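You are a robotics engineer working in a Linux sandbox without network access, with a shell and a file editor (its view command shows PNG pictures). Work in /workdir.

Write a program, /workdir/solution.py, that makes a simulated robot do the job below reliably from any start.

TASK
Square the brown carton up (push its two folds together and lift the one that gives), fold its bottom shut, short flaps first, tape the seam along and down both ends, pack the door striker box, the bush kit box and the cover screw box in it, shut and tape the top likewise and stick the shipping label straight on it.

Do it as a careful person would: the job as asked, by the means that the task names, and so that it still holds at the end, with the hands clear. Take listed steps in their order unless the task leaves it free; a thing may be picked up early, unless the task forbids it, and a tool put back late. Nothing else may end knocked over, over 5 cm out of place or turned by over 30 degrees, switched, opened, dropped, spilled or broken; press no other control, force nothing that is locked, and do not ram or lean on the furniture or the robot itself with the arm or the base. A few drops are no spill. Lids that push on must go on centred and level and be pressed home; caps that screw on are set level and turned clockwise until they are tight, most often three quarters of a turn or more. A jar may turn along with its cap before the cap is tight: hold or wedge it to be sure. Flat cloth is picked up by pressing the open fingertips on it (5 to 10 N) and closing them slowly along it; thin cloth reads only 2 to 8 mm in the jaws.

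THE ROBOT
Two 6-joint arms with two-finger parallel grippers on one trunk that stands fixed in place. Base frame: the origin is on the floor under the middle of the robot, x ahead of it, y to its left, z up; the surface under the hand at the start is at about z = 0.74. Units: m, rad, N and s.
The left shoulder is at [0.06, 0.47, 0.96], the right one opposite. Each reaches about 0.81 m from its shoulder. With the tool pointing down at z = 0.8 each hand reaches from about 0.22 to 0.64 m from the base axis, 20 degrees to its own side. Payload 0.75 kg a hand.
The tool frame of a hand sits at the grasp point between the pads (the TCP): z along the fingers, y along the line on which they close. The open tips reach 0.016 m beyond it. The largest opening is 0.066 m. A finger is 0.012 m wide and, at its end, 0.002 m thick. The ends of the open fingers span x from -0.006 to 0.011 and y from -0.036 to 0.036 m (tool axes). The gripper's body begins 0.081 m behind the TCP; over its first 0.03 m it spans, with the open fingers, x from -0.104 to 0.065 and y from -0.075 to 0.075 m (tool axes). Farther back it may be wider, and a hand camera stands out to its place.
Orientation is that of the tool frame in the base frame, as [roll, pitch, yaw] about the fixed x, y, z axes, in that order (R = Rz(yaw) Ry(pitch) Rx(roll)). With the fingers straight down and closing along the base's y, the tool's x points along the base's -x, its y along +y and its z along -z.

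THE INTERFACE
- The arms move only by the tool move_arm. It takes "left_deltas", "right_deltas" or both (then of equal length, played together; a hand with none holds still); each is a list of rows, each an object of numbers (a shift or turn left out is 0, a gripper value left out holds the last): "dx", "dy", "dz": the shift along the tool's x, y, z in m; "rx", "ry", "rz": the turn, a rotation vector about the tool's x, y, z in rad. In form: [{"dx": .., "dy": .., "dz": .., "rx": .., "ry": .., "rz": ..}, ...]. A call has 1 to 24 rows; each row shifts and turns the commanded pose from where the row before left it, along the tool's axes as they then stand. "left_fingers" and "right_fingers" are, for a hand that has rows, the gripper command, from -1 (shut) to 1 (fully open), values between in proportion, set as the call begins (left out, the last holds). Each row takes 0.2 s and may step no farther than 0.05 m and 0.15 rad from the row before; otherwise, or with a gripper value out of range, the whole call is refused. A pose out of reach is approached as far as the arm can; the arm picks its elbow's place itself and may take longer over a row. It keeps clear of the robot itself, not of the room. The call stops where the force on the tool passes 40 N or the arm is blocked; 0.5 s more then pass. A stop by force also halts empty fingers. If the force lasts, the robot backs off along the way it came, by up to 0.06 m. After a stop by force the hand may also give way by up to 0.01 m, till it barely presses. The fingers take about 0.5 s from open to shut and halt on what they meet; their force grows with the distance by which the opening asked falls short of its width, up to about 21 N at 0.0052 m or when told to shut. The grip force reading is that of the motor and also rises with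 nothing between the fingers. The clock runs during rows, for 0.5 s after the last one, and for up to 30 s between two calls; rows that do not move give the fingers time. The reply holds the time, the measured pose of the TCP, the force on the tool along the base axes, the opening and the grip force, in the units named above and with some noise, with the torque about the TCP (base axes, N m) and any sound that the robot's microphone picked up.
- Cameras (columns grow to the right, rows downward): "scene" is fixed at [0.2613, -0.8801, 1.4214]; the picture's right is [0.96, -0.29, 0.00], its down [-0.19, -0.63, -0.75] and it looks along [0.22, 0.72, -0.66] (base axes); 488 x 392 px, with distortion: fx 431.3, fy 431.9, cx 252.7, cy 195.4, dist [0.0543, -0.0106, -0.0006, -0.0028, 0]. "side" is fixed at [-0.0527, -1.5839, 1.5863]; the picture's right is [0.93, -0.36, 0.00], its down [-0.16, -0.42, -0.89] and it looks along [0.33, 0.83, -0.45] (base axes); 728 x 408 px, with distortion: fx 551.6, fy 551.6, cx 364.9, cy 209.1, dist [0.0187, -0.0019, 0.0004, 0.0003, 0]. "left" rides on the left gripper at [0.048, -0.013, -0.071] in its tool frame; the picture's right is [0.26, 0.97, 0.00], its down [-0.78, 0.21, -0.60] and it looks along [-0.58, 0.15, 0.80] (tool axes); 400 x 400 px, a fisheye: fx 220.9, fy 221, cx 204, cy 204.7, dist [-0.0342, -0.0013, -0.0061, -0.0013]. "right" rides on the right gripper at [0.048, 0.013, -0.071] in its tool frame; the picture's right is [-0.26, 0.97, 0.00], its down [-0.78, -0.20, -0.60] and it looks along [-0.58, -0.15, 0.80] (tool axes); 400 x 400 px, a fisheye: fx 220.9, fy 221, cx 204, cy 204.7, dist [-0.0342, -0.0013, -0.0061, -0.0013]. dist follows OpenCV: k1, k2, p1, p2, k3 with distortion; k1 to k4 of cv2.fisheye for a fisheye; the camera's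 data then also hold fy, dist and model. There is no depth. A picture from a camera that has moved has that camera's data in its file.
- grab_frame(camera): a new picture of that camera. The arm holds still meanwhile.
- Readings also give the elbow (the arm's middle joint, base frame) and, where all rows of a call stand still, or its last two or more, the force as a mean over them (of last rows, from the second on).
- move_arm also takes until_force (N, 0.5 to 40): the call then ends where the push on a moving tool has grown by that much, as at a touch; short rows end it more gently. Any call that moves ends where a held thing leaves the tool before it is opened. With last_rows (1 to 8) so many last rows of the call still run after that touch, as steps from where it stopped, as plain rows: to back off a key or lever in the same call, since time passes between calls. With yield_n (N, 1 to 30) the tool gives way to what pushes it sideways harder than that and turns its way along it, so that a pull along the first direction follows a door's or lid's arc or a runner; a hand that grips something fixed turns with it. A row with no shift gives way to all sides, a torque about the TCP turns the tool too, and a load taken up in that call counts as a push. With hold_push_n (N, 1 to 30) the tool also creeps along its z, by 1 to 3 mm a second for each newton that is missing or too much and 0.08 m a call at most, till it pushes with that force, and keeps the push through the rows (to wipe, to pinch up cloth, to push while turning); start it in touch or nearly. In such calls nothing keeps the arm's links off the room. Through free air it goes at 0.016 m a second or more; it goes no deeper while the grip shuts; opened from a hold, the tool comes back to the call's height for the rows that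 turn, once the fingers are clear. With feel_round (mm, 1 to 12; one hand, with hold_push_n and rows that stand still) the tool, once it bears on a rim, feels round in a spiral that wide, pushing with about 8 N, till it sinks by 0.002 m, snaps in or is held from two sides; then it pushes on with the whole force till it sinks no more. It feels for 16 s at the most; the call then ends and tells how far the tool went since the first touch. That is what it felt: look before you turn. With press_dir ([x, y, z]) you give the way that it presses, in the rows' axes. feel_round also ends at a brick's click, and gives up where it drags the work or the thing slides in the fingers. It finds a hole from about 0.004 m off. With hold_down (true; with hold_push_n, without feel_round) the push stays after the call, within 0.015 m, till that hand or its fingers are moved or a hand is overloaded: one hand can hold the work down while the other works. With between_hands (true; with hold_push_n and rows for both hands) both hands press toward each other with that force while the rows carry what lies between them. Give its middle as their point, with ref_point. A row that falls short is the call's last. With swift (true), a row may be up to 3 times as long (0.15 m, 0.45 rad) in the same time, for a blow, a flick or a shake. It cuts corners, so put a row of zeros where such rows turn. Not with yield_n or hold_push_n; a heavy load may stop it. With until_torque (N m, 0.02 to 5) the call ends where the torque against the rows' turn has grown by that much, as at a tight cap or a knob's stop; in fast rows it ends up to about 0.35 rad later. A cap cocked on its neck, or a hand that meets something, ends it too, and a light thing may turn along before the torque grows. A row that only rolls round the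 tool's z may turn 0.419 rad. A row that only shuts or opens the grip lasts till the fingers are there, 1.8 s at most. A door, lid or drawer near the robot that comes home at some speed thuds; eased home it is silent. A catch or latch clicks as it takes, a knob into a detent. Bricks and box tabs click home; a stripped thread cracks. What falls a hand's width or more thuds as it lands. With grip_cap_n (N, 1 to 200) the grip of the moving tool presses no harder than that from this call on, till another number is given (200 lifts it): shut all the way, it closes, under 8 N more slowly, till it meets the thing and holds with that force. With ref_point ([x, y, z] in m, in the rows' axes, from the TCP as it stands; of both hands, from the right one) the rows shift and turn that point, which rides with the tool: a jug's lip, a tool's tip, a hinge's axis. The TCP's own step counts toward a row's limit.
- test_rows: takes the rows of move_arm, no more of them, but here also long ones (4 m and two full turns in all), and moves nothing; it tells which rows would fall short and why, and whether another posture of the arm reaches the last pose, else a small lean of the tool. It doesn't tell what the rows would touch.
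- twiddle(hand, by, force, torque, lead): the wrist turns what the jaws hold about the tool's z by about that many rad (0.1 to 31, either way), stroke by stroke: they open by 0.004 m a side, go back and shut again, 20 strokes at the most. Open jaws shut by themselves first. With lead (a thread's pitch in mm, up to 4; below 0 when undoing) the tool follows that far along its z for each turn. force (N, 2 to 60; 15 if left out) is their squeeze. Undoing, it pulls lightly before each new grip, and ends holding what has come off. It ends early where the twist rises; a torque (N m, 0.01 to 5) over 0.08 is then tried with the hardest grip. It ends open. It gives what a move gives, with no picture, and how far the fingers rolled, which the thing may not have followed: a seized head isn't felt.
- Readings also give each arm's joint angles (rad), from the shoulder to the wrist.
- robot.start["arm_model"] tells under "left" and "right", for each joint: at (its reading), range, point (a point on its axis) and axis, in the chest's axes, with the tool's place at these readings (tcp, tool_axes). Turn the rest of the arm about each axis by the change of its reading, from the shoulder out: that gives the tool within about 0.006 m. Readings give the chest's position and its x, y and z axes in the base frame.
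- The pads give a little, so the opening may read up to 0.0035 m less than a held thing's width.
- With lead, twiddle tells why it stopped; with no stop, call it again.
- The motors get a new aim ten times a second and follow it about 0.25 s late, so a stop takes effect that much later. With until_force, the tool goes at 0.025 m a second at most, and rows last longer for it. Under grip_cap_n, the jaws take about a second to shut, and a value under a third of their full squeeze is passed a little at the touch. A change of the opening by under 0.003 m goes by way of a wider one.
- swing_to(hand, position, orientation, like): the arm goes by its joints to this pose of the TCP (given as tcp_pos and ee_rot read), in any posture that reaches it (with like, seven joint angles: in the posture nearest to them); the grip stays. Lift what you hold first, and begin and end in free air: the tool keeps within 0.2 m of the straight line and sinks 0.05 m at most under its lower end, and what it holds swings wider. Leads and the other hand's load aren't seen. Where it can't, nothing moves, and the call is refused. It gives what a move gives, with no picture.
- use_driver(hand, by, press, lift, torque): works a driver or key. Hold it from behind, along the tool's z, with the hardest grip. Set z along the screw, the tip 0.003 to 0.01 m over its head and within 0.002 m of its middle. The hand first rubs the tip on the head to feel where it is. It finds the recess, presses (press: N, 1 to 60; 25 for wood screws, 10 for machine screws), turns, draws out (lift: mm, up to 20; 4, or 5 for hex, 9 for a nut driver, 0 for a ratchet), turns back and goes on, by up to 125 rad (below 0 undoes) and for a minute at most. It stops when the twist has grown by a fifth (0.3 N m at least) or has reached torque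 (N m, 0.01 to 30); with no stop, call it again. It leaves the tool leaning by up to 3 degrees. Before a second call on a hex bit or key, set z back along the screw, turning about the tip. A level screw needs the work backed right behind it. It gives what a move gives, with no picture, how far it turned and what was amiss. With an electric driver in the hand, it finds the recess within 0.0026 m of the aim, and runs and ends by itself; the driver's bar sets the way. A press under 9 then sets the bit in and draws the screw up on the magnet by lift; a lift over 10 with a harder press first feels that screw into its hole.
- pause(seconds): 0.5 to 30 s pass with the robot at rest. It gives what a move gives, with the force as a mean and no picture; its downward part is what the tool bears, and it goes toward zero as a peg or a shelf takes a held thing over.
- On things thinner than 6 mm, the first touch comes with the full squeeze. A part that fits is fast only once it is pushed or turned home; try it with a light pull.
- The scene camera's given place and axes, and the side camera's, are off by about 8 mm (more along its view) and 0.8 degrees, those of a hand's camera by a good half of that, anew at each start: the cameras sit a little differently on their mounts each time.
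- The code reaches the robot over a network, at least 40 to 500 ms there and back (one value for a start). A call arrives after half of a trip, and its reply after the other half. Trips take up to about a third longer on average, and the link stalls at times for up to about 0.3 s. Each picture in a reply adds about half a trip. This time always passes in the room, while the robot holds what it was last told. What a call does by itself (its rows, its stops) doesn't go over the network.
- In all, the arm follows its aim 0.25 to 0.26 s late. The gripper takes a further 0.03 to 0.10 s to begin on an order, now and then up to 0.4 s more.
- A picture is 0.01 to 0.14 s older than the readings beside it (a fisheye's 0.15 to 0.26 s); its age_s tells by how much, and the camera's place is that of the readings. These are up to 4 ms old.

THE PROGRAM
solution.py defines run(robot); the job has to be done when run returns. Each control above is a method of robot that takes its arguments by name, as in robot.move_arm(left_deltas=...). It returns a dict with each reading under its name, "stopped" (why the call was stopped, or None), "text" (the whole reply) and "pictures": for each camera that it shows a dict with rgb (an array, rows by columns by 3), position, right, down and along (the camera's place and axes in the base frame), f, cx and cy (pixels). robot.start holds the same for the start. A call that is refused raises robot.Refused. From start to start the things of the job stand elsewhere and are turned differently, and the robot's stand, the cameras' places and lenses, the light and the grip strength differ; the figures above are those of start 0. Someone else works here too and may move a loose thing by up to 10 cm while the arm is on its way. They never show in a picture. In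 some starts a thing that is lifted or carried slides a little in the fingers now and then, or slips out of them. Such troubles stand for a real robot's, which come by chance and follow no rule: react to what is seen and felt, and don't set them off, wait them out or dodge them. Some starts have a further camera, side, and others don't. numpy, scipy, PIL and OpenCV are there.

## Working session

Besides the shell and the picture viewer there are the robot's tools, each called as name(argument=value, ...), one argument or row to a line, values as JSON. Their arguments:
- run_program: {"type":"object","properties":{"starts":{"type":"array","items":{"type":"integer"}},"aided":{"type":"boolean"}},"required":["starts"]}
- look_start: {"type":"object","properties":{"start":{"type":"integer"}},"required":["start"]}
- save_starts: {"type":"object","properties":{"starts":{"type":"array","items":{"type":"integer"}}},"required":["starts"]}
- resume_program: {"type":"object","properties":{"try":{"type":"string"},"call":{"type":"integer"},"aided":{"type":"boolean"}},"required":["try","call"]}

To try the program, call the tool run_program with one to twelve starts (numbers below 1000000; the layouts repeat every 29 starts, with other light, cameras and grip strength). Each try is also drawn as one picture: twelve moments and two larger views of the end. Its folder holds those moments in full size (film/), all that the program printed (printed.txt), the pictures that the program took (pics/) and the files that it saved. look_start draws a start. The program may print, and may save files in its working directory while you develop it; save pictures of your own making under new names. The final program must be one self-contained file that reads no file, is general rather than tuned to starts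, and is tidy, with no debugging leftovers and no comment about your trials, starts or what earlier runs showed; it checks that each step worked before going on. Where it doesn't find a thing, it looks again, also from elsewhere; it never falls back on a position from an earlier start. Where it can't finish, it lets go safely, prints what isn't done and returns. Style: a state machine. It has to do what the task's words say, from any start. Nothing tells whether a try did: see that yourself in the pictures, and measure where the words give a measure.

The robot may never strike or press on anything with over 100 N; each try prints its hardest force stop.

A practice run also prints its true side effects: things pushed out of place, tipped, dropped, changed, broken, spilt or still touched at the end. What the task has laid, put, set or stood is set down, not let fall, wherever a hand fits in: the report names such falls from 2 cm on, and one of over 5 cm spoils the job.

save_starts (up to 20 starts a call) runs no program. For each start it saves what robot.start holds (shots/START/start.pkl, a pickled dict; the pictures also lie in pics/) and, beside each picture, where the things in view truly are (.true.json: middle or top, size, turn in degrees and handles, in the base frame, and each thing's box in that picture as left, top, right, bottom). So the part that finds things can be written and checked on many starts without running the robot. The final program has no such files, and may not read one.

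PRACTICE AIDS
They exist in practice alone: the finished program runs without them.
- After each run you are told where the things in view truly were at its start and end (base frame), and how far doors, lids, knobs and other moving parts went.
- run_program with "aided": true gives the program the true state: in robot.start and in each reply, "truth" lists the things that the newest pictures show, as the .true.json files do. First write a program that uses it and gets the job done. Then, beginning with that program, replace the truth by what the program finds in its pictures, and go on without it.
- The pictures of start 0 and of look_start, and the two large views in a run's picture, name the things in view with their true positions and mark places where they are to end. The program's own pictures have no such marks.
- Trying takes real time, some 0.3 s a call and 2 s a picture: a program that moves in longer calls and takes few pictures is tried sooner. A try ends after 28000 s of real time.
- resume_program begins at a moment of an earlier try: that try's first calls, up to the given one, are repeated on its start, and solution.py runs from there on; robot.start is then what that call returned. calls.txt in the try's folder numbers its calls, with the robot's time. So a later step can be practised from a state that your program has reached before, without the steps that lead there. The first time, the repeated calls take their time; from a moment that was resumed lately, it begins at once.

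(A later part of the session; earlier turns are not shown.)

View /workdir/v/m.png

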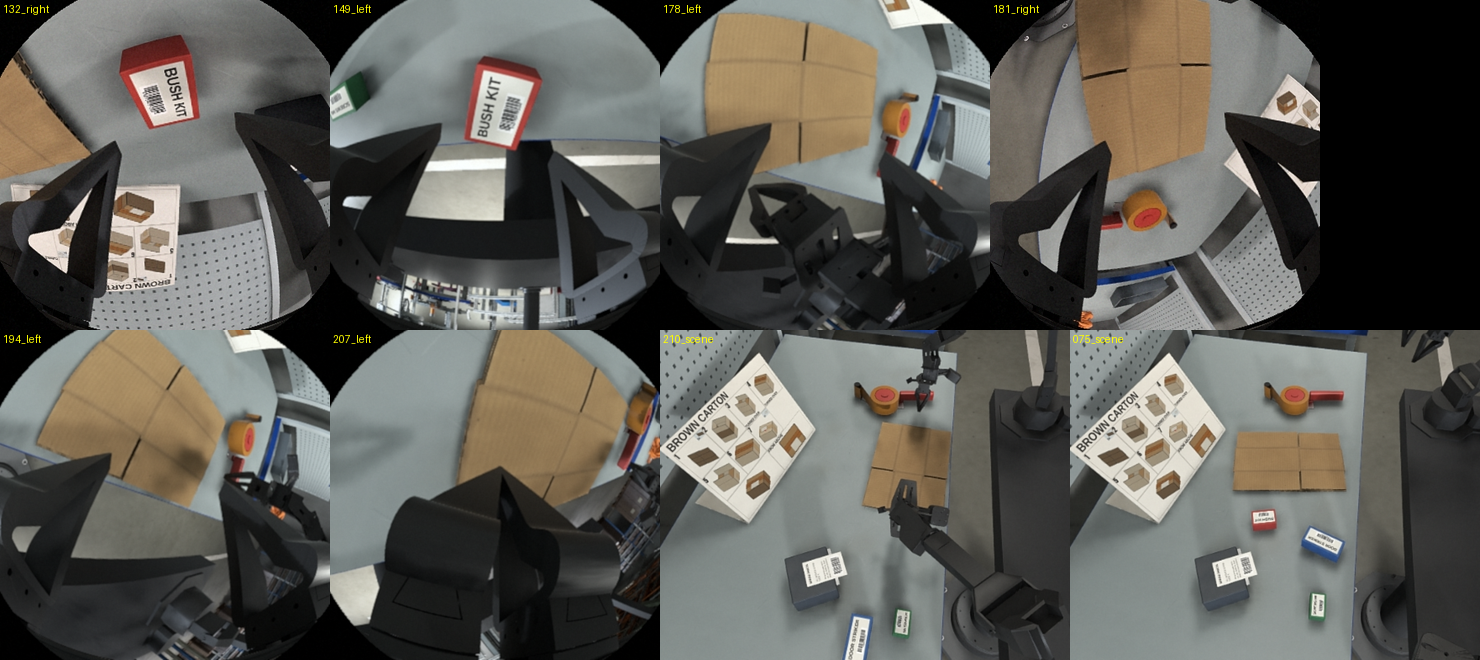

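```bash
cd /workdir && ls shots | tr '\n' ' '; cat src/c_cam.py src/lab.py; cat src/e_shapes.py
```

```text
0 1 10 11 12 13 14 15 16 17 18 19 2 20 21 22 23 24 25 26 27 28 3 4 5 6 7 8 9 

# ---------------------------------------------------------------- cameras

class View:
    """A picture, with its lens and the place it was taken from."""

    def __init__(self, picture, hand=None, robot_shape=np.zeros((0, 4))):
        self.rgb = np.ascontiguousarray(picture['rgb'])
        self.f = vec(picture['f'], picture.get('fy', picture['f']))
        self.c = vec(picture['cx'], picture['cy'])
        self.k = np.array(picture.get('dist', np.zeros(5)), float)
        self.fisheye = picture.get('model') == 'fisheye'
        self.hand, self.q, self.gap = hand, hand and hand.q.copy(), hand and hand.gap
        self.pose = Pose(picture['position'], axes(picture['along'], x=picture['right']))
        self.place()
        self.cover = balls(self.pose.inv, robot_shape)
        self.cover = self.cover[np.linalg.norm(self.cover[:, :3], axis=1) > self.cover[:, 3] + 0.005]

    def place(self):
        if self.hand:
            self.pose = self.hand.true_pose(self.q) @ self.hand.lens

    def stretch(self, angle):
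        t, k = np.minimum(angle, 1.35) ** 2, self.k
        return 1 + t * (k[0] + t * (k[1] + t * (k[2] + t * k[3])))

    def distort(self, xy):
        k, x, y = self.k, xy[..., 0], xy[..., 1]
        r = np.minimum(x * x + y * y, 2)
        g = 1 + r * (k[0] + r * (k[1] + r * k[4]))
        return np.stack([x * g + 2 * k[2] * x * y + k[3] * (r + 2 * x * x),
                         y * g + k[2] * (r + 2 * y * y) + 2 * k[3] * x * y], -1)

    def project(self, points):
        p = self.pose.inv(points)
        if self.fisheye:
            r = np.hypot(p[..., 0], p[..., 1]) + 1e-12
            angle = np.arctan2(r, p[..., 2])
            return p[..., :2] * (angle * self.stretch(angle) / r)[..., None] * self.f + self.c
        return self.distort(p[..., :2] / np.maximum(p[..., 2:], 1e-3)) * self.f + self.c

    def rays(self, pixels):
        seen = (np.asarray(pixels, float) - self.c) / self.f
        if self.fisheye:
            angle = r = np.linalg.norm(seen, axis=-1, keepdims=True) + 1e-12
            for _ in range(10):
                angle = r / self.stretch(angle)
            d = np.concatenate([seen * np.sin(angle) / r, np.cos(angle)], -1)
        else:
            xy = seen
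            for _ in range(6):
                xy = xy + seen - self.distort(xy)
            d = np.concatenate([xy, np.ones_like(xy[..., :1])], -1)
        return d / np.linalg.norm(d, axis=-1, keepdims=True) @ self.pose.R.T

    def on_level(self, pixels, z):
        d = self.rays(pixels)
        return self.pose.p + d * (z - self.pose.p[2]) / d[..., 2:]

    def sample(self, image, points):
        uv = self.project(points).astype(np.float32)
        return cv2.remap(image, uv[..., 0], uv[..., 1], cv2.INTER_LINEAR)

    def shows(self, points):
        """Which of the points are in the picture, with no part of the robot before them."""
        pixels, p = self.project(points), self.pose.inv(points)
        inside = (pixels > 5).all(1) & (pixels < vec(*self.rgb.shape[1::-1]) - 6).all(1)
        depth = np.linalg.norm(p, axis=1, keepdims=True)
        nearest = np.clip(p / depth @ self.cover[:, :3].T, 0, depth)[..., None] * (p / depth)[:, None]
        free = np.linalg.norm(nearest - self.cover[:, :3], axis=2) > self.cover[:, 3] * 1.1
        return inside & (p[:, 2] > 0.45 * depth[:, 0]) & free.all(1)
# offline helper: everything in one namespace
import pickle,glob,json,sys,os,types
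from PIL import Image
for _f in sorted(glob.glob('/workdir/src/[a-z]_*.py')): exec(compile(open(_f).read(),_f,'exec'))
np.set_printoptions(linewidth=200,suppress=True)
_m=types.ModuleType('devpose'); _m.Pose=Pose; sys.modules['devpose']=_m
def views(run,cams=None):
    out=[]
    for l in pickle.load(open(sorted(glob.glob('/workdir/runs/'+(run.replace('_','_start') if '_' in run and 'start' not in run else run+'*')))[0]+'/log.pkl','rb')):
        if l['kind']!='pic' or (cams and l['cam'] not in cams): continue
        hs={}
        for k in HANDS:
            if 'q' in l: h=Arm(k); h.set_errors(l['errors'][k]); h.q=l['q'][k]; h.gap=l['gap'][k]
            else: h=Hand(k,l['r'])
            hs[k]=h
        v=View(l['pic'],hs.get(l['cam']),np.vstack([arm_shape(h,h.q,h.gap) for h in hs.values()])); v.hands=hs; v.truth={t['name']:t for t in l.get('truth') or []}; v.cam=l['cam']; v.state=l.get('state'); v.n=l.get('n'); v.pose=Pose(*l['mount']) if 'mount' in l else v.pose; v.log=l; out.append(v)
    return out
def show(ims,cols,scale=1):
    ims=[cv2.resize(i if i.ndim==3 else np.dstack([i]*3),None,fx=scale,fy=scale,interpolation=cv2.INTER_AREA if scale<1 else cv2.INTER_CUBIC) for i in map(lambda i:np.clip(i,0,255).astype(np.uint8),ims)]
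    H=max(i.shape[0] for i in ims); W=max(i.shape[1] for i in ims); M=np.zeros((H*-(-len(ims)//cols),W*cols,3),np.uint8)
    for n,i in enumerate(ims): M[n//cols*H:n//cols*H+i.shape[0],n%cols*W:n%cols*W+i.shape[1]]=i
    Image.fromarray(M).save('/workdir/v/m.png')
tip=vec(0,0,0.016); G=0.066
def gunR(h,n,phi):
    gz=-vec(np.cos(h*DEG),np.sin(h*DEG),0); t=-np.cross(gz,n)
    return axes(gz,x=np.cos(phi*DEG)*n+np.sin(phi*DEG)*t)
GH=Pose((-0.052,-0.017,-0.005),aim(0,56,0))
GUNS=np.vstack([rod((-0.14,-0.017,0),(-0.04,-0.017,0),0.019,5),[(0.031+0.026*np.cos(a),0.008+0.026*np.sin(a),0,0.031) for a in np.arange(8)*np.pi/4],[(0.1,-0.03,0,0.03),(0.135,-0.043,0.012,0.018),(0.135,-0.043,-0.012,0.018)]])
GC=Pose((-0.056,-0.017,-0.009),aim(180,90,0))
def wd(a,p): return norm(p.p-p.R[:,2]*HAND-a.shoulder)
def flap(out,hinge,a,r,off=0.002):
    a=a*DEG; return hinge+r*(Z*np.cos(a)-out*np.sin(a))+off*(out*np.cos(a)+Z*np.sin(a))
def trace(arm,poses,point=tip):
    q,c=arm.entry(poses,point=point)
    if q is None: return None
    Q=[q]; lean=0
    for a,b in zip(poses,poses[1:]):
        n=int(max(a.apart(b)[0]/0.02,a.apart(b)[1]/0.1))+1
        for k in range(n):
            p=a.toward(b,(k+1)/n); q=arm.follow(p,q,point)
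            if q is None: return None
            lean=max(lean,arm.true_pose(q).apart(p)[1])
        Q.append(q)
    return np.array(Q),lean/DEG
import time
TR=pickle.load(open('/workdir/truth.pkl','rb'))
def shot(s,cam='scene'):
    st=pickle.load(open(f'/workdir/shots/{s}/start.pkl','rb')); hs={h:Hand(h,st) for h in HANDS}
    if cam not in st['pictures']: return None
    return View(st['pictures'][cam],hs.get(cam),np.vstack([arm_shape(h,h.q,h.gap) for h in hs.values()]))
def draw(v,faces,im=None,col=(0,255,0),k=1):
    if im is None: im=cv2.resize(v.rgb,None,fx=k,fy=k,interpolation=cv2.INTER_CUBIC)
    w,n=outline(v,faces)
    for a in v.project(w@np.vstack(faces)): x,y=np.round((a+0.5)*k-0.5).astype(int); im[y,x]=col
    return im
def perr(p,t,period=np.pi,off=0):
    if p is None: return 'NONE'
    return '%d,%d,%d'%(*((p.p[:2]-t['centre'][:2])*1e3).round(),round(wrap(p.yaw-(t['yaw']+off)*DEG,period)/DEG))


# ---------------------------------------------------------------- what the things look like

HALF_LONG, HALF_WIDE, CARD, FLAP = 0.11, 0.075, 0.0034, 0.075
LONG_HINGE, SHORT_HINGE = 0.051, 0.0475
FLAT = 2 * DEG
UPRIGHT, BOTTOM_UP = LONG_HINGE + CARD / 2, LONG_HINGE + FLAP       # how high the carton's middle stands
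FLAT_CARTON, CARTON, GUN = 'flat carton', 'carton', 'tape gun'
BOXES = {'door striker box': ('blue', vec(0.11, 0.052, 0.042)), 'bush kit box': ('red', vec(0.07, 0.048, 0.036)),
         'cover screw box': ('green', vec(0.06, 0.04, 0.03))}
LABEL, LABEL_END, FEEDER, FEEDER_SET = vec(0.1, 0.064, 0), vec(-0.037, 0, 0), vec(0.118, 0.12, 0.075), 0.033
HUB, ROLLER, GUN_HEIGHT = vec(0.036, 0.009, 0), vec(0.141, -0.051, 0.001), 0.029
GUN_RESTS = [Pose(Z * z, ry(pitch * DEG) @ rx(roll * DEG)) for z, pitch, roll in        # how the gun can lie on the bench
             ((GUN_HEIGHT, 0, 0), (0.027, -3.8, 180), (0.049, -20.6, -90), (0.077, 25, -90), (0.087, 48.5, -90), (0.046, -6.8, 90))]
HUB_UP, HUB_DOWN = GUN_RESTS[:2]
GUN_BALLS = np.vstack([rod((-0.14, -0.018, 0), (-0.04, -0.018, 0), 0.018, 5), rod((0.036, 0.03, 0), (0.13, -0.04, 0), 0.029, 5)])


def sheet(middle, a, b):
    return np.asarray(middle, float) + np.array([a + b, b - a, -a - b, a - b])


def disc(middle, radius):
    return np.array([middle + rz(a) @ X * radius for a in np.arange(24) * 15 * DEG])


def cuboid(frame, size):
    """The faces of a box; its frame lies in the middle of its underside."""
    half = np.diag(size) / 2
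    return [frame(sheet(half[2] + s * half[i], half[i - 1], half[i - 2])) for i in range(3) for s in (1, -1)]


def carton_faces(frame, opening, upper=(0, 0, 0, 0), lower=(0, 0, 0, 0)):
    """Both sides of each panel. The frame is in the middle, y along the long walls and z through the flaps;
    these are listed in the order +x, +y, -x, -y."""
    along, across = Y * HALF_LONG, vec(np.sin(opening), np.cos(opening), 0) * HALF_WIDE
    faces = []
    for i, (middle, half) in enumerate([(across, along), (along, -across), (-across, -along), (-along, across)]):
        run, hinge = unit(half), SHORT_HINGE if i % 2 else LONG_HINGE
        out = vec(run[1], -run[0], 0)
        faces += [sheet(middle + out * t, half, Z * hinge) for t in (0, CARD)]
        for up, a in ((Z, upper[i]), (-Z, lower[i])):
            reach, side = (up * np.cos(a) - out * np.sin(a)) * FLAP / 2, (out * np.cos(a) + up * np.sin(a)) * CARD / 2
            centre = middle + out * CARD / 2 + up * hinge + reach
            faces += [sheet(centre + s * side, half - run * 0.003, reach) for s in (1, -1)]
    return list(frame(np.array(faces)))


def lying_frame(place, opening):
    """The frame of a carton that lies on its front wall, whose middle is at `place`."""
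    middle = vec(np.cos(opening), 0, np.sin(opening)) * HALF_WIDE + Z * CARD
    return place @ Pose(middle, axes(Y, x=Z))


def flat_faces(place, opening=FLAT):
    return carton_faces(lying_frame(place, opening), opening)


def label_faces(place):
    return [place(sheet(Z * FEEDER[2], X * LABEL[0] / 2, Y * LABEL[1] / 2))]


def drooping_label_faces(label, droop):
    xs = np.linspace(-0.5, 0.5, 5) * LABEL[0]
    edge = np.c_[xs, np.full(5, LABEL[1] / 2), -droop * (xs / LABEL[0] + 0.5) ** 2]
    return [label(np.array([a, b, b * (1, -1, 1), a * (1, -1, 1)])) for a, b in zip(edge, edge[1:])]


def leaflet_faces(place):
    return [place(sheet((0.075, 0, 0.132), vec(0.075, 0, 0.132), Y * 0.21))]


def gun_faces(gun):
    """The red parts of the tape gun: its hub and its handle."""
    return [gun(disc(HUB + Z * 0.025, 0.037))] + cuboid(gun @ Pose((-0.0885, -0.018, -0.015)), (0.125, 0.02, 0.03))


def roll_and_handle(gun, eye):
    """What an eye sees of them; from one side, a grey plate hides most of the roll."""
    edge = 0.024 if unit(gun.inv(eye))[2] < -0.6 else -1
    upper, lower = (rim[rim[:, 1] > edge - 0.002] for rim in (disc(HUB + Z * z, 0.053) for z in (0.024, -0.024)))
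    band = np.stack([upper, lower, np.roll(lower, 1, 0), np.roll(upper, 1, 0)], 1)
    return [gun(face) for face in (upper, lower, *band)] + gun_faces(gun)[1:]


def lying_gun_faces(place):
    return gun_faces(place + Z * GUN_HEIGHT)


def bulk(name, place, height=0.18):
    """The room that a thing takes up."""
    parts = {FLAT_CARTON: [(HALF_WIDE, 0, (0.37, 0.252, 0.012))], CARTON: [(0, 0, (0.157, 0.227, height))],
             GUN: [(-0.09, -0.018, (0.125, 0.024, 0.046)), (0.028, 0.009, (0.12, 0.1, 0.058)), (0.11, -0.035, (0.09, 0.06, 0.058))],
             'label': [(FEEDER_SET, 0, FEEDER), (-0.035, 0, (0.03, LABEL[1], FEEDER[2]))],
             'leaflet': [(0.095 + 0.018 * k, 0, (0.19 - 0.036 * k, 0.42, 0.067 * (k + 1))) for k in range(4)]}
    return [Block(place @ Pose((x, y, 0)), size) for x, y, size in parts[name]]
```

```bash
cd /workdir && cat src/f_see.py
```

```text
# ---------------------------------------------------------------- finding and measuring

TINTS = {'brown': (1, 0, -1), 'red': (1, -1.3, 0.3), 'green': (-0.7, 1, -0.3), 'blue': (-0.7, -0.3, 1),
         'white': (0, 0.3, 0.7)}
SEARCH_MIN, SEARCH_MAX = vec(0.2, -0.85), vec(0.95, 0.5)


def tint(view, colour):
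    """A picture that is the brighter the more a pixel has of the colour."""
    return cv2.GaussianBlur(view.rgb.astype(np.float32) @ np.float32(TINTS[colour]), (0, 0), 0.7)


def level_grid(low, high, step, z):
    xs, ys = np.meshgrid(np.arange(low[0], high[0], step), np.arange(low[1], high[1], step))
    return np.dstack([xs, ys, np.full_like(xs, z)])


def colour_mask(view, colour):
    rgb = cv2.GaussianBlur(view.rgb.astype(np.float32), (0, 0), 0.7) + 10
    seen = view.sample(rgb, level_grid((0.27, -0.7), (0.75, 0.4), 0.01, BENCH)).reshape(-1, 3)
    grey = seen[(seen.min(1) > 65) & (seen.max(1) < 1.3 * seen.min(1))]
    r, g, b = np.log(rgb / (np.median(grey, 0) if len(grey) > 50 else 150)).transpose(2, 0, 1)
    masks = {'brown': (r - b > 0.3) & (r - b < 1.0) & (r - g > 0.1) & (r - g < 0.45) & (g - b > 0.12) & (r > -0.6),
             'red': (r - g > 0.45) & (g - b < 0.4 * (r - g)),
             'orange': (r - b > 1.0) & (r - g > 0.3),
             'green': (g - r > 0.17) & (g - b > 0.1),
             'blue': (b - r > 0.35) & (b - g > 0.14),
             'white': (r > 0.18) & (b > 0)}
    return masks[colour].astype(np.uint8)


def blobs(view, mask, z, least, most):
    """The patches of a mask that lie over the bench and cover a fitting area: (middle, filled patch)."""
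    for contour in cv2.findContours(mask, cv2.RETR_EXTERNAL, cv2.CHAIN_APPROX_SIMPLE)[0]:
        hull = cv2.convexHull(contour)[:, 0]
        if len(hull) < 3 or view.rays(hull)[:, 2].max() > -0.1:
            continue
        ground = view.on_level(hull, z)
        middle = (ground.min(0) + ground.max(0)) / 2
        if least < cv2.contourArea(np.float32(ground[:, :2])) < most \
                and (middle[:2] > SEARCH_MIN).all() and (middle[:2] < SEARCH_MAX).all():
            yield middle, cv2.fillConvexPoly(np.zeros_like(mask), hull, 1)


def match(view, mask, faces_at, near, span, yaws, step, rim):
    """Where on the bench, within `span` of `near`, a shape best covers a mask: (score up to 1, place)."""
    level = np.vstack(faces_at(on_bench(0, 0, 0)))[:, 2].mean()
    lens, shadows = view.pose.p, []
    for yaw in yaws:
        faces = faces_at(on_bench(near[0], near[1], yaw))
        shadows.append([(lens + (f - lens) * (level - lens[2]) / (f[:, 2:] - lens[2]))[:, :2] - near[:2] for f in faces])
    half = int((max(np.abs(np.vstack(s)).max() for s in shadows) + rim) / step) + 1
    low = near[:2] - span
    ground = view.sample(mask.astype(np.float32), level_grid(low - half * step, near[:2] + span + half * step, step, level))
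    best = -1.0, None
    for yaw, shadow in zip(yaws, shadows):
        inside = np.zeros((2 * half + 1, 2 * half + 1), np.float32)
        for face in shadow:
            cv2.fillConvexPoly(inside, np.int32((face / step + half) * 16), 1, shift=4)
        around = cv2.dilate(inside, np.ones((2 * int(rim / step) + 1,) * 2)) - inside
        scores = cv2.matchTemplate(ground, inside / inside.sum() - 0.6 * around / around.sum(), cv2.TM_CCORR)
        _, score, _, cell = cv2.minMaxLoc(scores)
        if score > best[0]:
            best = score, on_bench(*(low + vec(*cell) * step), yaw)
    return best


def outline(view, faces):
    """Points on the outline of a shape that the robot does not hide: weights of its corners, and outward normals."""
    corners, weights, runs = np.vstack(faces), [], []
    canvas = np.zeros((view.rgb.shape[0] * 4, view.rgb.shape[1] * 4), np.uint8)
    spacing, pick, first = norm(np.ptp(corners, axis=0)) / 45, np.eye(len(corners)), 0
    for face in faces:
        border = []
        for k in range(len(face)):
            a, b = first + k, first + (k + 1) % len(face)
            count = int(norm(corners[b] - corners[a]) / spacing) + 1
            shares = (np.arange(count)[:, None] + 0.5) / count
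            weights.append(pick[a] * (1 - shares) + pick[b] * shares)
            runs.append(np.tile(corners[b] - corners[a], (count, 1)))
            border += [corners[a], weights[-1] @ corners]
        first += len(face)
        cv2.fillPoly(canvas, [np.int32(np.clip(view.project(np.vstack(border)), -2000, 2000) * 64)], 1, shift=4)
    weights = np.vstack(weights)
    points = weights @ corners
    pixels = view.project(points)
    run = view.project(points + np.vstack(runs) * 0.01) - pixels
    normals = run[:, ::-1] * (1, -1) / (np.linalg.norm(run, axis=1, keepdims=True) + 1e-9)
    behind, ahead = (cv2.remap(canvas, np.float32([(pixels + s * d * normals) * 4 for d in (0.5, 1.5, 3, 5)]), None,
                               cv2.INTER_NEAREST).mean(0) for s in (-1, 1))
    keep = (np.abs(behind - ahead) == 1) & view.shows(points)
    return weights[keep], (normals * (behind - ahead)[:, None])[keep]


def edges(image, pixels, normals, reach):
    """How far along each normal the picture falls off most steeply, and whether it does so clearly."""
    steps = np.arange(-reach - 1, reach + 1.1, 0.25)
    profiles = cv2.remap(image, np.float32(pixels[:, None] + normals[:, None] * steps[:, None]), None,
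                         cv2.INTER_LINEAR, borderMode=cv2.BORDER_REPLICATE)
    fall = profiles[:, :-8] - profiles[:, 8:]
    best = (fall * (1 - 0.3 * (steps[4:-4] / reach) ** 2)).argmax(1)
    return steps[best + 4], fall[np.arange(len(best)), best] > 6


class Fit:
    """Lays the outline of `build(values)` on the edges in some views. `spread` is how far the guess may be off;
    `shares` tells for each view how much of the outline was met, `doubt` how well each value is known."""

    def __init__(self, views, colour, build, guess, spread, reaches=(24, 12, 6, 3, 3)):
        guess, spread = np.array(guess, float), np.array(spread, float)
        images = [tint(view, colour) for view in views]
        x = np.zeros(len(guess))
        for reach in reaches:
            faces, found = build(guess + x * spread), []
            for view, image in zip(views, images):
                weights, normals = outline(view, faces)
                pixels = view.project(weights @ np.vstack(faces))
                off, clear = edges(image, pixels, normals, reach) if len(pixels) else (pixels[:, 0], np.zeros(0, bool))
                found.append((weights[clear], normals[clear], ((pixels * normals).sum(1) + off)[clear], len(clear)))

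            def misses(x):
                corners = np.vstack(build(guess + x * spread))
                return [(view.project(w @ corners) * n).sum(1) - at for view, (w, n, at, _) in zip(views, found)]

            miss = np.concatenate(misses(x))
            slope = np.stack([np.concatenate(misses(x + d)) - miss for d in np.eye(len(x)) * 1e-3], 1) * 1e3
            weight = np.concatenate([np.full(len(f[2]), 1 if view.hand else 0.2) for view, f in zip(views, found)])
            step = np.zeros(len(x))
            for scale in np.geomspace(reach, max(reach / 8, 0.6), 15):
                trust = slope.T * weight / (1 + ((miss + slope @ step) / scale) ** 2) ** 2 / (3 * scale) ** 2
                knowledge = trust @ slope + np.eye(len(x))
                step = -np.linalg.solve(knowledge, trust @ miss + x)
            x = x + step
        middle = np.vstack(faces).mean(0)
        slack = [0.8 + (0.0008 if view.hand else 0.003) * view.f[0] / norm(middle - view.pose.p) for view in views]
        met = np.array([(np.abs(m) < s).sum() for m, s in zip(misses(x), slack)])
        self.counts = np.array([f[3] for f in found])
        self.values, self.doubt = guess + x * spread, np.sqrt(np.diag(np.linalg.inv(knowledge))) * spread
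        self.shares, self.share = met / np.maximum(self.counts, 1), met.sum() / max(self.counts.sum(), 20)


def flat_values(place):
    return vec(place.p[0], place.p[1], place.yaw)


def fit_place(views, colour, faces_at, place):
    lift = Z * (place.p[2] - BENCH)
    fit = Fit(views, colour, lambda v: faces_at(on_bench(*v[:3]) + lift + Z * v[3]), [*flat_values(place), 0], (0.03, 0.03, 0.3, 0.0006))
    return fit, on_bench(*fit.values[:3]) + lift


def turns(first, last, step):
    return np.arange(first, last, step) * DEG


def best_of(matches, least):
    score, place = max(matches, key=lambda m: m[0], default=(0, None))
    return place if score > least else None


def spot_flat(view):
    middle, span = (SEARCH_MIN + SEARCH_MAX) / 2, (SEARCH_MAX - SEARCH_MIN) / 2
    return best_of([match(view, colour_mask(view, 'brown'), flat_faces, middle, span, turns(0, 180, 3), 0.005, 0.02)], 0.5)


def right_way_round(views, place):
    """The flat carton fits its outline both ways round; the dark slots between its upper flaps tell which it is."""
    def slots(place):
        darkness = 0.0
        for view in views:
            for v in (-0.11, -0.095, -0.08, -0.065, 0.065, 0.08, 0.095, 0.11):
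                line = place(np.linspace((0.028, v, 0.011), (0.052, v, 0.011), 25))
                if view.shows(line).all():
                    red = view.sample(view.rgb, line[None])[0, :, 0]
                    darkness += 1 - red.min() / (np.median(red) + 1)
        return darkness

    turned = place @ Pose(X * 2 * HALF_WIDE, rz(np.pi))
    return turned if slots(turned) > 1.3 * slots(place) + 0.3 else place


def fit_flat(views, place):
    for _ in range(2):
        fit, place = fit_place(views, 'brown', flat_faces, right_way_round(views, place))
    return fit, place


def spot_box(view, colour, size, avoid):
    top, found = size[0] * size[1], []
    mask = cv2.morphologyEx(colour_mask(view, colour), cv2.MORPH_CLOSE, np.ones((5, 5)))
    for middle, patch in blobs(view, mask, BENCH + size[2] / 2, 0.15 * top, 4.5 * top):
        if all(block.distance(np.r_[middle, 0.025][None]) > 0 for block in avoid):
            found.append(match(view, patch, lambda p: cuboid(p, size), middle, 0.04, turns(0, 180, 7.5), 0.002, 0.01))
    return best_of(found, 0.2)


def red_spots(view, least):
    return [middle for middle, _ in blobs(view, colour_mask(view, 'red'), BENCH + 0.05, least, 0.02)]


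def spot_gun(view):
    return best_of([match(view, colour_mask(view, 'red'), lying_gun_faces, middle, 0.1, turns(0, 360, 5), 0.003, 0.012)
                    for middle in red_spots(view, 0.002)], 0.35)


def fallen_gun(view):
    """The gun's place and rest, however it lies, or None."""
    mask, found = colour_mask(view, 'red') | colour_mask(view, 'orange'), []
    for middle, rest in product(red_spots(view, 0.001), GUN_RESTS):
        def faces(place):
            return roll_and_handle(place @ rest, view.pose.p)

        score, place = match(view, mask, faces, middle, 0.12, turns(0, 360, 5), 0.003, 0.012)
        if score > 0.4:
            fit, place = fit_place([view], 'brown', faces, place)
            print('   fallen', GUN_RESTS.index(rest), round(score, 2), fit.shares.round(2), (flat_values(place) * (1e3, 1e3, 1 / DEG)).round())  # DEV
            found.append((fit.share * min(score / 0.5, 1), (place, rest)))
    return best_of(found, 0.6)


def spot_label(view):
    """The label's place has its x toward the feeder, whose dark top shows round it."""
    white = cv2.morphologyEx(colour_mask(view, 'white'), cv2.MORPH_CLOSE, np.ones((5, 5)))
    light, found = view.rgb.max(2), []
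    border = np.array([(x, y, FEEDER[2]) for x in (-0.01, 0.02, 0.05, 0.07) for y in (-0.048, 0.048)] + [(0.068, 0, FEEDER[2])])
    for middle, patch in blobs(view, white, BENCH + FEEDER[2], 0.003, 0.012):
        score, place = match(view, patch, label_faces, middle, 0.03, turns(-88, 90, 4), 0.002, 0.008)
        found.append((score - view.sample(light, place(border)[None]).mean() / light[patch > 0].mean(), place))
    return best_of(found, 0.15)


def spot_leaflet(view):
    """The leaflet stands up, so it is matched in the picture itself: white within its rim, not white around it."""
    white = cv2.morphologyEx(colour_mask(view, 'white'), cv2.MORPH_OPEN, np.ones((3, 3)))
    for contour in cv2.findContours(white, cv2.RETR_EXTERNAL, cv2.CHAIN_APPROX_SIMPLE)[0]:
        cv2.fillConvexPoly(white, cv2.convexHull(contour), 1)
    corners = leaflet_faces(Pose())[0]
    rim = np.linspace(corners, np.roll(corners, 1, 0), 8, endpoint=False).reshape(-1, 3) - corners.mean(0)
    spots = corners.mean(0) + np.vstack([rim * size for size in (0.4, 0.8, 0.95, 1.05, 1.2)])
    weights = np.repeat((1, 1, 1, -1, -1), len(rim)) / (3 * len(rim))
    best = vec(0.75, -0.15, 0)
    for span in (0.4, 0.12, 0.03):
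        options = best + np.array(list(product(np.linspace(-span, span, 15), repeat=3))) * (0.6, 1, 2)
        scores = view.sample(white, np.array([on_bench(*option)(spots) for option in options])) @ weights
        best = options[scores.argmax()]
    return on_bench(*best) if scores.max() > 0.8 else None


def taped(views, top, start, end, normal, dip):
    """Whether a line on the carton differs in hue, all along, from the card beside it, and the contrast nowhere
    dips under a share of what it is before and after. Where the tape glares, a view tells nothing."""
    across, found = np.outer((-0.014, -0.008, 0.008, 0.014, 0.033, 0.04), X), []
    logs = [np.log(cv2.GaussianBlur(view.rgb.astype(np.float32), (0, 0), 1) + 5) for view in views]
    for spot in np.linspace(start, end, 21):
        sides, contrasts = (top(spot + across), top(spot - across)), []
        for view, log in zip(views, logs):
            seen = [view.sample(log, points[None])[0] for points in sides if view.shows(points).all()]
            steps = [colours[:4].mean(0) - colours[4:].mean(0) for colours in seen]
            if any(step[1] < 0.06 for step in steps) and unit(view.pose.p - top(spot)) @ top.R @ normal > 0.3:
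                contrasts.append(min(norm(step[::2] - step[1]) for step in steps))
        found += sorted(contrasts)[-1:]
    print('   taped', len(found), *('%.0f' % (c * 100) for c in np.percentile(found or [0], (0, 50))))  # DEV
    return len(found) > 3 and all(c > max(0.06, dip * min(max(found[:i + 1]), max(found[i:]))) for i, c in enumerate(found))


def gun_in_hand(view, grip):
    """The gun's frame in the hand that took the view, or None if it is not there."""
    def slipped(v):
        return grip.inv @ put(grip.p, grip.p + v[:3], rot(v[3:]))

    view.cover, hand = view.cover[:0], view.hand.true_pose(view.q)
    fit = Fit([view], 'red', lambda v: gun_faces(hand @ slipped(v)), np.zeros(6), [0.004] * 3 + [0.1] * 3, (40, 24, 12, 6, 3, 3))
    print('   in hand', round(fit.share, 2), (fit.values * ([1e3] * 3 + [1 / DEG] * 3)).round(1))  # DEV
    return slipped(fit.values) if fit.share > 0.45 else None


ARM_SPREAD = vec(10, 10, 10, 40, 40, 40, 6, 6, 4, 8, 8, 4, 4, 4, 8, 8) * 1e-3


def calibrate(views, place, reaches):
    """Fits the errors of the arms that took the views, and the place of the flat carton that they show."""
    hands = list(dict.fromkeys(view.hand for view in views))

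    def build(values):
        for hand, errors in zip(hands, values[3:].reshape(-1, 16)):
            hand.set_errors(errors)
        for view in views:
            view.place()
        return flat_faces(on_bench(*values[:3]))

    fit = Fit(views, 'brown', build, np.r_[flat_values(place), np.zeros(16 * len(hands))],
              np.r_[0.02, 0.02, 0.03, np.tile(ARM_SPREAD, len(hands))], reaches)
    return fit, on_bench(*fit.values[:3])


def mounting(view, place):
    """Where a fixed camera truly is, from the flat carton at a known place."""
    given = view.pose

    def build(values):
        view.pose = Pose(given.p + values[:3], rot(values[3:]) @ given.R)
        return flat_faces(place)

    fit = Fit([view], 'brown', build, np.zeros(6), [0.01] * 3 + [0.015] * 3, (20, 8, 3, 3))
    return view.pose if fit.share > 0.5 else given


def most_telling(arm, postures, count):
    """The postures whose pictures pin down an arm's errors best."""
    probes = [Arm(arm.side) for _ in ARM_SPREAD]
    for probe, errors in zip(probes, np.diag(ARM_SPREAD)):
        probe.set_errors(errors)
    plain, gains = Arm(arm.side), []
    for q in postures:
        moves = [(plain.true_pose(q) @ plain.lens).inv @ probe.true_pose(q) @ probe.lens for probe in probes]
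        slope = np.array([np.r_[move.p / 0.001, rotvec(move.R) / 0.003] for move in moves])
        gains.append(slope @ slope.T)
    gains, known, chosen = np.array(gains), np.eye(16), []
    for _ in range(count):
        best = np.linalg.slogdet(known + gains)[1].argmax()
        known = known + gains[best]
        gains[best] = 0
        chosen.append(postures[best])
    return chosen
```

```bash
cd /workdir && cat src/g_look.py; sed -n 1,192p src/d_room.py
```

```text
LOOKS = {GUN: ('red', lying_gun_faces), 'label': ('white', label_faces)}


class Lookout(Mover):
    """A body that looks for the things of the job and keeps track of where they are."""

    def __init__(self, robot):
        super().__init__(robot)
        self.fixed = [camera for camera in ('scene', 'side') if camera in robot.start['pictures']]
        self.mounts, self.places, self.views = {}, {}, []
        self.sizes = {name: size for name, (_, size) in BOXES.items()}
        self.middle, self.opening, self.flaps = None, FLAT, np.zeros(4)

    def note(self, name, place):
        """Records where a thing stands; with None, that it is in the hands."""
        self.places[name] = place
        if place is None:
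            self.room[name] = []
        else:
            self.room[name] = [Block(place, self.sizes[name])] if name in BOXES else bulk(name, place, self.height)

    @property
    def height(self):
        return 0 if self.middle is None else self.middle + LONG_HINGE + CARD / 2 + FLAP * max(np.cos(self.flaps).max(), 0)

    def picture(self, camera):
        if camera in HANDS:
            self.wait(0.5)
        robot_shape = np.vstack([self.shape(hand, hand.q) for hand in self.hands.values()])
        view = View(self.robot.grab_frame(camera=camera)['pictures'][camera], self.hands.get(camera), robot_shape)
        view.pose = self.mounts.get(camera, view.pose)
        return view

    def viewpoints(self, hand, target, distance, slope, but=()):
        """Postures from which a hand's camera sees a point, the handiest first."""
        home, options = hand.heading(target), []
        free_sight = axes(vec(-0.22, -0.06 * hand.sign, 0.97), x=X).T
        for side, rise, roll, far in product((0, -30, 30, -60, 60), (0, -15, 15, -30, 30), (0, -45, 45, -100, 100), (1, 1.3)):
            sight = aim(home + side, slope + rise, roll)
            lens = target - sight[:, 2] * distance * far
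            for q in hand.solutions(put(hand.lens.p, lens, sight @ free_sight)) if slope + rise >= 25 else []:
                options.append((abs(side) / 50 + abs(rise) / 12 + 3 * far + 0.5 * np.abs(q - hand.goal).sum(), q, lens))
        for _, q, lens in sorted(options, key=first):
            others = self.shape(self.other(hand)) if self.other(hand).busy else None
            if abs(q[4]) > 0.35 and self.clearance(hand, q, others) > self.margin + 0.01 \
                    and self.room.distance(rod(lens, target, 0, 12)[:-2], ('bench', 'unseen', *but)) > 0.005:
                yield q

    def look(self, hand, target, distance, slope, but=()):
        q = next(self.viewpoints(hand, target, distance, slope, but), None)
        if q is not None:
            self.travel({hand: q})
        return self.picture(hand.side)

    def nearest_hand(self, point):
        return min(self.hands.values(), key=lambda hand: norm(point - hand.shoulder) + hand.busy)

    def stand_back(self):
        self.travel({hand: q for hand, q in self.rest.items() if not hand.busy})

    def sweep(self, ys=(0.0, 0.25, -0.25, -0.55)):
        """Pictures of the bench from one place after the other."""
        self.stand_back()
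        yield from map(self.picture, self.fixed)
        for y, x in product(ys, (0.35, 0.58)):
            target = vec(x, y, BENCH)
            yield self.look(self.nearest_hand(target), target, 0.4, 55, but=self.room)

    def search(self, name, spot, first=()):
        """Finds a thing, looking again and from elsewhere if need be."""
        for view in chain(first, self.sweep()):
            place = spot(view)
            if place is not None:
                self.note(name, place)
                return place
        raise Trouble(f'the {name} is nowhere to be seen')

    def choose_rest(self, view):
        """Rest postures that hide least of the bench from a fixed camera."""
        bench = level_grid((0.27, -0.65), (0.7, 0.4), 0.04, BENCH).reshape(-1, 3)

        def seen(hand, q):
            view.cover = balls(view.pose.inv, self.shape(hand, q))
            return view.shows(bench).mean() + 0.02 * q[0]

        for hand, rest in self.rest.items():
            self.rest[hand] = max((np.r_[a, rest[1:]] for a in (0.4, 0, -0.4, -0.8, -1.2)), key=lambda q: seen(hand, q))

    def spotter(self, name):
        if name in BOXES:
            return lambda view: spot_box(view, *BOXES[name], self.room.get(GUN, []))
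        return {FLAT_CARTON: spot_flat, GUN: spot_gun, 'label': spot_label, 'leaflet': spot_leaflet}[name]

    def measure(self, name, views):
        """Fits a thing in close views, at its known place or else where it is spotted; True if it is there."""
        for guess in chain([self.places[name]], map(self.spotter(name), views)):
            if guess is None:
                continue
            if name in BOXES:
                colour, upright = BOXES[name]
                fits = [(*fit_place(views, colour, lambda p: cuboid(p, size), guess), size) for size in (upright, upright[[0, 2, 1]])]
                fit, place, size = fits[int(fits[1][0].share > fits[0][0].share + 0.15)]
            elif name == FLAT_CARTON:
                fit, place = fit_flat(views, guess)
            else:
                fit, place = fit_place(views, *LOOKS[name], guess)
            if fit.share > 0.6 and fit.doubt[:2].max() < 0.004:
                if name in BOXES:
                    self.sizes[name] = size
                self.note(name, place)
                return True
        return False

    def sight(self, name):
        """Goes and measures where a thing lies."""
        for _ in range(3):
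            if self.places.get(name) is not None:
                flat = name == FLAT_CARTON
                target = self.places[name](HALF_WIDE * flat, 0, FEEDER[2] if name == 'label' else 0.02)
                hands = self.hands.values() if flat else [self.nearest_hand(target)]
                distance = {FLAT_CARTON: 0.33, GUN: 0.27}.get(name, 0.2)
                if self.measure(name, [self.look(hand, target, distance, 60, but=[name]) for hand in hands]):
                    return self.places[name]
            self.search(name, self.spotter(name))
        raise Trouble(f'the {name} cannot be measured')

    def approaches(self, hand, name):
        """Yields the place of a thing for a hand to go to, till a look from there finds that it has not been moved."""
        confirmed = False
        for _ in range(5):
            place = self.places[name]
            yield place
            if not (self.measure(name, [self.picture(hand.side)]) or confirmed):
                confirmed = self.sight(name).near(place, 0.01, 8)
            elif self.places[name].near(place, 0.01, 8):
                return
        raise Trouble(f'the {name} does not keep its place')

    def sight_fallen_gun(self):
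        """Goes and finds the gun's place and rest after it has left the fingers."""
        self.room[GUN] = [Block(on_bench(0.5, -0.6, 0), (0.56, 0.7, 0.16))]
        for view in self.sweep((-0.5, -0.75, -0.25, 0.1)):
            for slope, spot in product((70, 50), (p for p in red_spots(view, 0.001) if norm(p - self.right.shoulder) < 0.72)):
                found = fallen_gun(self.look(self.right, spot, 0.38, slope, [GUN]))
                if found:
                    self.room[GUN] = [Block(found[0], (0.31, 0.12, balls(found[1], GUN_BALLS)[:, 2:].sum(1).max()))]
                    return found
        raise Trouble('the tape gun is nowhere to be seen')

    def learn_arms(self):
        """Finds the errors of both arms from pictures of the flat carton."""
        place, views = self.places[FLAT_CARTON], []
        for hand in self.hands.values():
            target = place(HALF_WIDE, 0, 0) - Y * hand.sign * 0.04
            postures = most_telling(hand, list(self.viewpoints(hand, target, 0.28, 65, but=[FLAT_CARTON])), 7)
            while postures:
                postures.sort(key=lambda q: -np.abs(q - hand.goal).sum())
                self.travel({hand: postures.pop()})
                views.append(self.picture(hand.side))
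            self.travel({hand: self.rest[hand]})
        fit, place = calibrate(views, place, (45, 25, 12, 6, 3))
        fit, place = calibrate(views, right_way_round(views, place), (45, 25, 12, 6, 3, 3))
        if np.sort(fit.shares)[1] < 0.7:
            for hand in self.hands.values():
                hand.set_errors(np.zeros(16))
            raise Trouble('the pictures of the flat carton do not agree')
        self.note(FLAT_CARTON, place)

    def measure_carton(self, views, loose):
        """Fits the standing carton: its place, how square it is and, within `loose`, its upper flaps."""
        def faces(place, opening=self.opening, flaps=self.flaps):
            lower = np.full(4, 0 if self.middle > UPRIGHT else np.pi / 2)
            return carton_faces(place + Z * self.middle, opening, flaps, lower)

        known = self.places[CARTON]
        spotted = (match(v, colour_mask(v, 'brown'), faces, known.p, 0.16, known.yaw + turns(-60, 61, 6), 0.005, 0.02)[1]
                   for v in views[::-1])
        for guess in chain([known], spotted):
            fit = Fit(views, 'brown', lambda v: faces(on_bench(*v[:3]), v[3], v[4:]),
                      np.r_[flat_values(guess), self.opening, self.flaps], [0.03, 0.03, 0.2, 0.15] + [loose] * 4,
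                      (24, 12, 6, 3, 3))
            if fit.share > 0.6:
                self.opening, self.flaps = fit.values[3], fit.values[4:]
                self.note(CARTON, on_bench(*fit.values[:3]))
                return True
        return False

    def sight_carton(self, flaps, loose=0.05):
        """Goes and measures the standing carton, whose upper flaps should be at about these angles."""
        for slope in (45, 60):
            self.flaps = np.array(flaps) * DEG
            self.note(CARTON, self.places[CARTON])
            target = self.places[CARTON](0, 0, self.height / 2)
            self.views = [self.look(hand, target, 0.33, slope, but=[CARTON]) for hand in self.hands.values() if not hand.busy]
            self.views.append(self.picture('scene'))
            if self.measure_carton(self.views, loose):
                return self.places[CARTON]
        raise Trouble('the carton does not stand as it should')


# ---------------------------------------------------------------- keeping clear

PALM = np.array([(-0.002, y, -0.084, 0.022) for y in (-0.056, -0.028, 0, 0.028, 0.056)] + [
    (-0.013, 0, -0.113, 0.03), (-0.095, 0, -0.114, 0.032), (0.05, 0, -0.079, 0.024), (0, 0, -0.15, 0.036)])
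FINGER = np.array([(0.0025, 0.002, 0.008, 0.008), (0.003, 0.008, -0.015, 0.014), (0.003, 0.016, -0.045, 0.024)])


def balls(frame, shape):
    """A shape, given as rows of (x, y, z, radius), moved into a frame."""
    return np.c_[frame(shape[:, :3]), shape[:, 3]]


def rod(a, b, radius, count):
    return np.c_[np.linspace(a, b, count), np.full(count, radius)]


def arm_shape(arm, q, gap=OPEN, held=np.zeros((0, 4))):
    elbow, wrist, _, tool = arm.chain(q + arm.zeros)
    finger = FINGER + (0, gap / 2, 0, 0)
    hand = balls(tool, np.vstack([PALM, finger, finger * (1, -1, 1, 1), held]))
    return balls(arm.foot, np.vstack([rod(arm.shoulder, elbow, 0.05, 7), rod(elbow, wrist, 0.042, 8), hand]))


def between(a, b):
    """The clear distance between two shapes."""
    return float((np.linalg.norm(a[:, None, :3] - b[:, :3], axis=2) - a[:, None, 3] - b[:, 3]).min())


class Block:
    """An upright box: its frame lies in the middle of its underside."""

    def __init__(self, frame, size):
        self.frame, self.half = frame, np.array(size) / 2
        self.inward = (frame + Z * self.half[2]).inv

    def distance(self, shape):
        out = np.abs(self.inward(shape[:, :3])) - self.half
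        return float((np.linalg.norm(np.maximum(out, 0), axis=1) + np.minimum(out.max(1), 0) - shape[:, 3]).min())

    def footprint(self):
        xs, ys = np.meshgrid(*(np.linspace(-h, h, int(h / 0.01) + 2) for h in self.half[:2]))
        return balls(self.frame, np.c_[xs.ravel(), ys.ravel(), np.tile((0.015, 0), (xs.size, 1))])


class Room(dict):
    """What is in the way: lists of blocks, by name."""

    def distance(self, shape, but=()):
        return min((b.distance(shape) for name, blocks in self.items() if name not in but for b in blocks), default=1.0)

    def space(self, block, but=()):
        """How far a block that stands on the bench is from the things round it."""
        return self.distance(block.footprint(), ('bench', *but))


FURNITURE = {'bench': [Block(Pose((0.62, 0, 0)), (0.8, 3, BENCH))],
             'walls': [Block(Pose((-0.3, 0, 0)), (0.24, 3, 2)), Block(Pose((1.1, 0, 0)), (0.24, 3, 2))],
             'stand': [Block(Pose((-0.02, 0, 0.76)), (0.43, 1.24, 0.072))]
             + [Block(Pose((0.04, y, 0.83)), (0.2, 0.16, 0.15)) for y in (-0.47, 0.47)]}
UPPER, FORE, PAST_ELBOW, PAST_WRIST, TO_PALM = slice(0, 7), slice(7, 13), slice(7, None), slice(15, None), slice(7, 24)


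class Mover(Body):
    """A body that finds its way past the things in the room and past itself."""

    def __init__(self, robot):
        super().__init__(robot)
        self.room, self.margin = Room(FURNITURE), 0.04
        self.dice = np.random.default_rng(0)
        self.rest = {hand: vec(-0.5, -0.65, 2.0, 0, 1.5, 0) for hand in self.hands.values()}

    def other(self, hand):
        return self.left if hand is self.right else self.right

    def shape(self, hand, q=None, gap=None):
        return arm_shape(hand, hand.goal if q is None else q, hand.gap if gap is None else gap, hand.held)

    def clearance(self, hand, q, others=None, touching=(), gap=None):
        """How far an arm is from the room, itself and the shape `others`; its fingers may touch some things."""
        shape = self.shape(hand, q, gap)
        gaps = [self.room.distance(shape[PAST_ELBOW], touching), between(shape[PAST_WRIST], shape[UPPER]) + 0.02,
                between(shape[PAST_WRIST], shape[FORE]) + 0.045]
        gaps += [block.distance(shape[TO_PALM]) + 0.015 for name in touching for block in self.room.get(name, [])]
        return min(gaps + ([] if others is None else [between(shape, others)]))

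    def entry(self, hand, poses, touching=(), gap=None, least=0.003):
        """The best posture in which to begin a path, and its cost: infinite if the path cannot be followed."""
        best = None, np.inf
        for start in hand.solutions(poses[0]) if max(map(hand.stretch, poses)) < 1.02 else []:
            track, lean = hand.rehearse(start, poses, hand.bears_at) or (None, 0)
            if track is not None:
                room = min(self.clearance(hand, q, None, touching, gap) for q in [*track[::2], track[-1]])
                cost = 0.1 * np.abs(start - hand.goal).sum() + 0.2 * np.abs(np.diff(track, axis=0)).sum() + 30 * lean \
                    + 200 * max(0, 0.015 - room) + 3 * max(0, 0.3 - np.abs(track[:, 4]).min())
                if room > least and cost < best[1]:
                    best = start, cost
        return best

    def route(self, hand, goal, others):
        """Postures that lead to the goal through free air, or None."""
        ends = [(q, self.clearance(hand, q, others) - 0.002) for q in (hand.goal, goal)]

        def free(q):
            need = min(self.margin, *(room + 0.02 * np.abs(q - end)[:5].max() for end, room in ends))
            return self.clearance(hand, q, others) > need

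        for attempt in range(400 if ends[1][1] > -0.02 and between(self.shape(hand, goal), others) > 0.005 else 0):
            wild = min(attempt / 60, 1)
            shares = np.sort(self.dice.uniform(-0.3, 1.3, min(attempt, 1 + attempt % 2))).clip(0, 1)
            vias = [hand.goal + (goal - hand.goal) * s - np.eye(6)[1] * self.dice.uniform(0.1, 0.3 + wild)
                    + self.dice.normal(size=6) * vec(0.5, 0, 0.4, 0.5, 0.5, 0.5) * wild for s in shares]
            way = [hand.goal, *(np.clip(q, JOINT_MIN + 0.1, JOINT_MAX - 0.1) for q in vias), goal]
            if all(map(free, way[1:-1])) and all(map(free, self.dice.permutation(self.steps(hand, way, 0.5)))):
                return way
        return None

    def steps(self, hand, way, pace=1.0):
        """A way by the joints, cut into steps of a row each."""
        found = []
        for a, b in zip(way, way[1:]):
            poses = [hand.read_pose(q) for q in np.linspace(a, b, 7)]
            need = max(max(d / 0.045, turn / 0.14) for d, turn in (p.apart(o) for p, o in zip(poses, poses[1:])))
            found += list(np.linspace(a, b, int(max(6 * need, np.abs(b - a).max() / 0.2) / pace) + 2)[1:])
        return found

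    def swing(self, hand, q, splits=2):
        hand.trim = np.zeros(6)
        before = hand.goal, hand.trail
        pose = hand.command(q)
        try:
            reply = self.robot.swing_to(hand=hand.side, position=pose.p.tolist(), like=np.insert(q, 2, 0).tolist(),
                                        orientation=Rotation.from_matrix(pose.R).as_euler('xyz').tolist())
        except self.robot.Refused:
            hand.goal, hand.trail = before
            if splits:
                return self.swing(hand, (hand.goal + q) / 2, splits - 1) and self.swing(hand, q, splits - 1)
            return self.play({hand: [(step,) for step in self.steps(hand, [hand.goal, q], 0.5)]})
        hand.told = pose
        self.moved = [hand]  # DEV
        self.take(reply)
        return not reply['stopped']

    def run_way(self, hand, way):
        """Goes by rows; only the stretches on which the wrist is nearly straight are swung by the joints."""
        hand.trim, marked = np.zeros(6), [(None, way[0])]
        for leg, ends in enumerate(zip(way, way[1:])):
            for q in self.steps(hand, ends, 0.6 if len(hand.held) else 1):
                marked.append((leg if min(abs(q[4]), abs(marked[-1][1][4])) < 0.3 else None, q))
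        stretches = ((leg, [(q,) for _, q in steps]) for leg, steps in groupby(marked[1:], key=first))
        went = all(self.play({hand: track}) if leg is None else self.swing(hand, *track[-1]) for leg, track in stretches)
        if not went or np.abs(hand.q - way[-1]).max() > 0.25:
            hand.goal = hand.q.copy()
            raise Trouble(f'the {hand.side} arm was stopped on its way')

    def travel(self, goals):
        """Brings hands to postures through free air; a hand that is in the way goes to rest."""
        goals, rested = dict(goals), False
        while goals:
            for hand in list(goals):
                way = self.route(hand, goals[hand], self.shape(self.other(hand)))
                if way:
                    if np.abs(goals.pop(hand) - hand.goal).max() > 1e-3:
                        self.run_way(hand, way)
                    break
            else:
                other = self.other(hand)
                way = None if rested or other.busy else self.route(other, self.rest[other], self.shape(hand))
                if not way:
                    raise Trouble(f'the {hand.side} arm finds no free way')
                self.run_way(other, way)
                rested = True

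    def entries(self, paths, touching=()):
        goals = {hand: self.entry(hand, poses, touching, least=-0.02)[0] for hand, poses in paths.items()}
        if any(q is None for q in goals.values()):
            raise Trouble('the work is out of reach')
        return goals

    def enter(self, paths, touching=(), gaps=None):
        """Brings hands to where their paths begin, in postures from which they can follow them.
        An idle hand that is near the other's path goes to rest."""
        if gaps:
            self.grip(gaps)
        goals = self.entries(paths, touching)
        for hand, poses in paths.items():
            other, postures = self.other(hand), (hand.solve(pose, goals[hand]) for pose in poses)
            if other not in paths and not other.busy \
                    and any(q is not None and between(self.shape(hand, q), self.shape(other)) < 0.025 for q in postures):
                goals = {other: self.rest[other], **goals}
        self.travel(goals)
```

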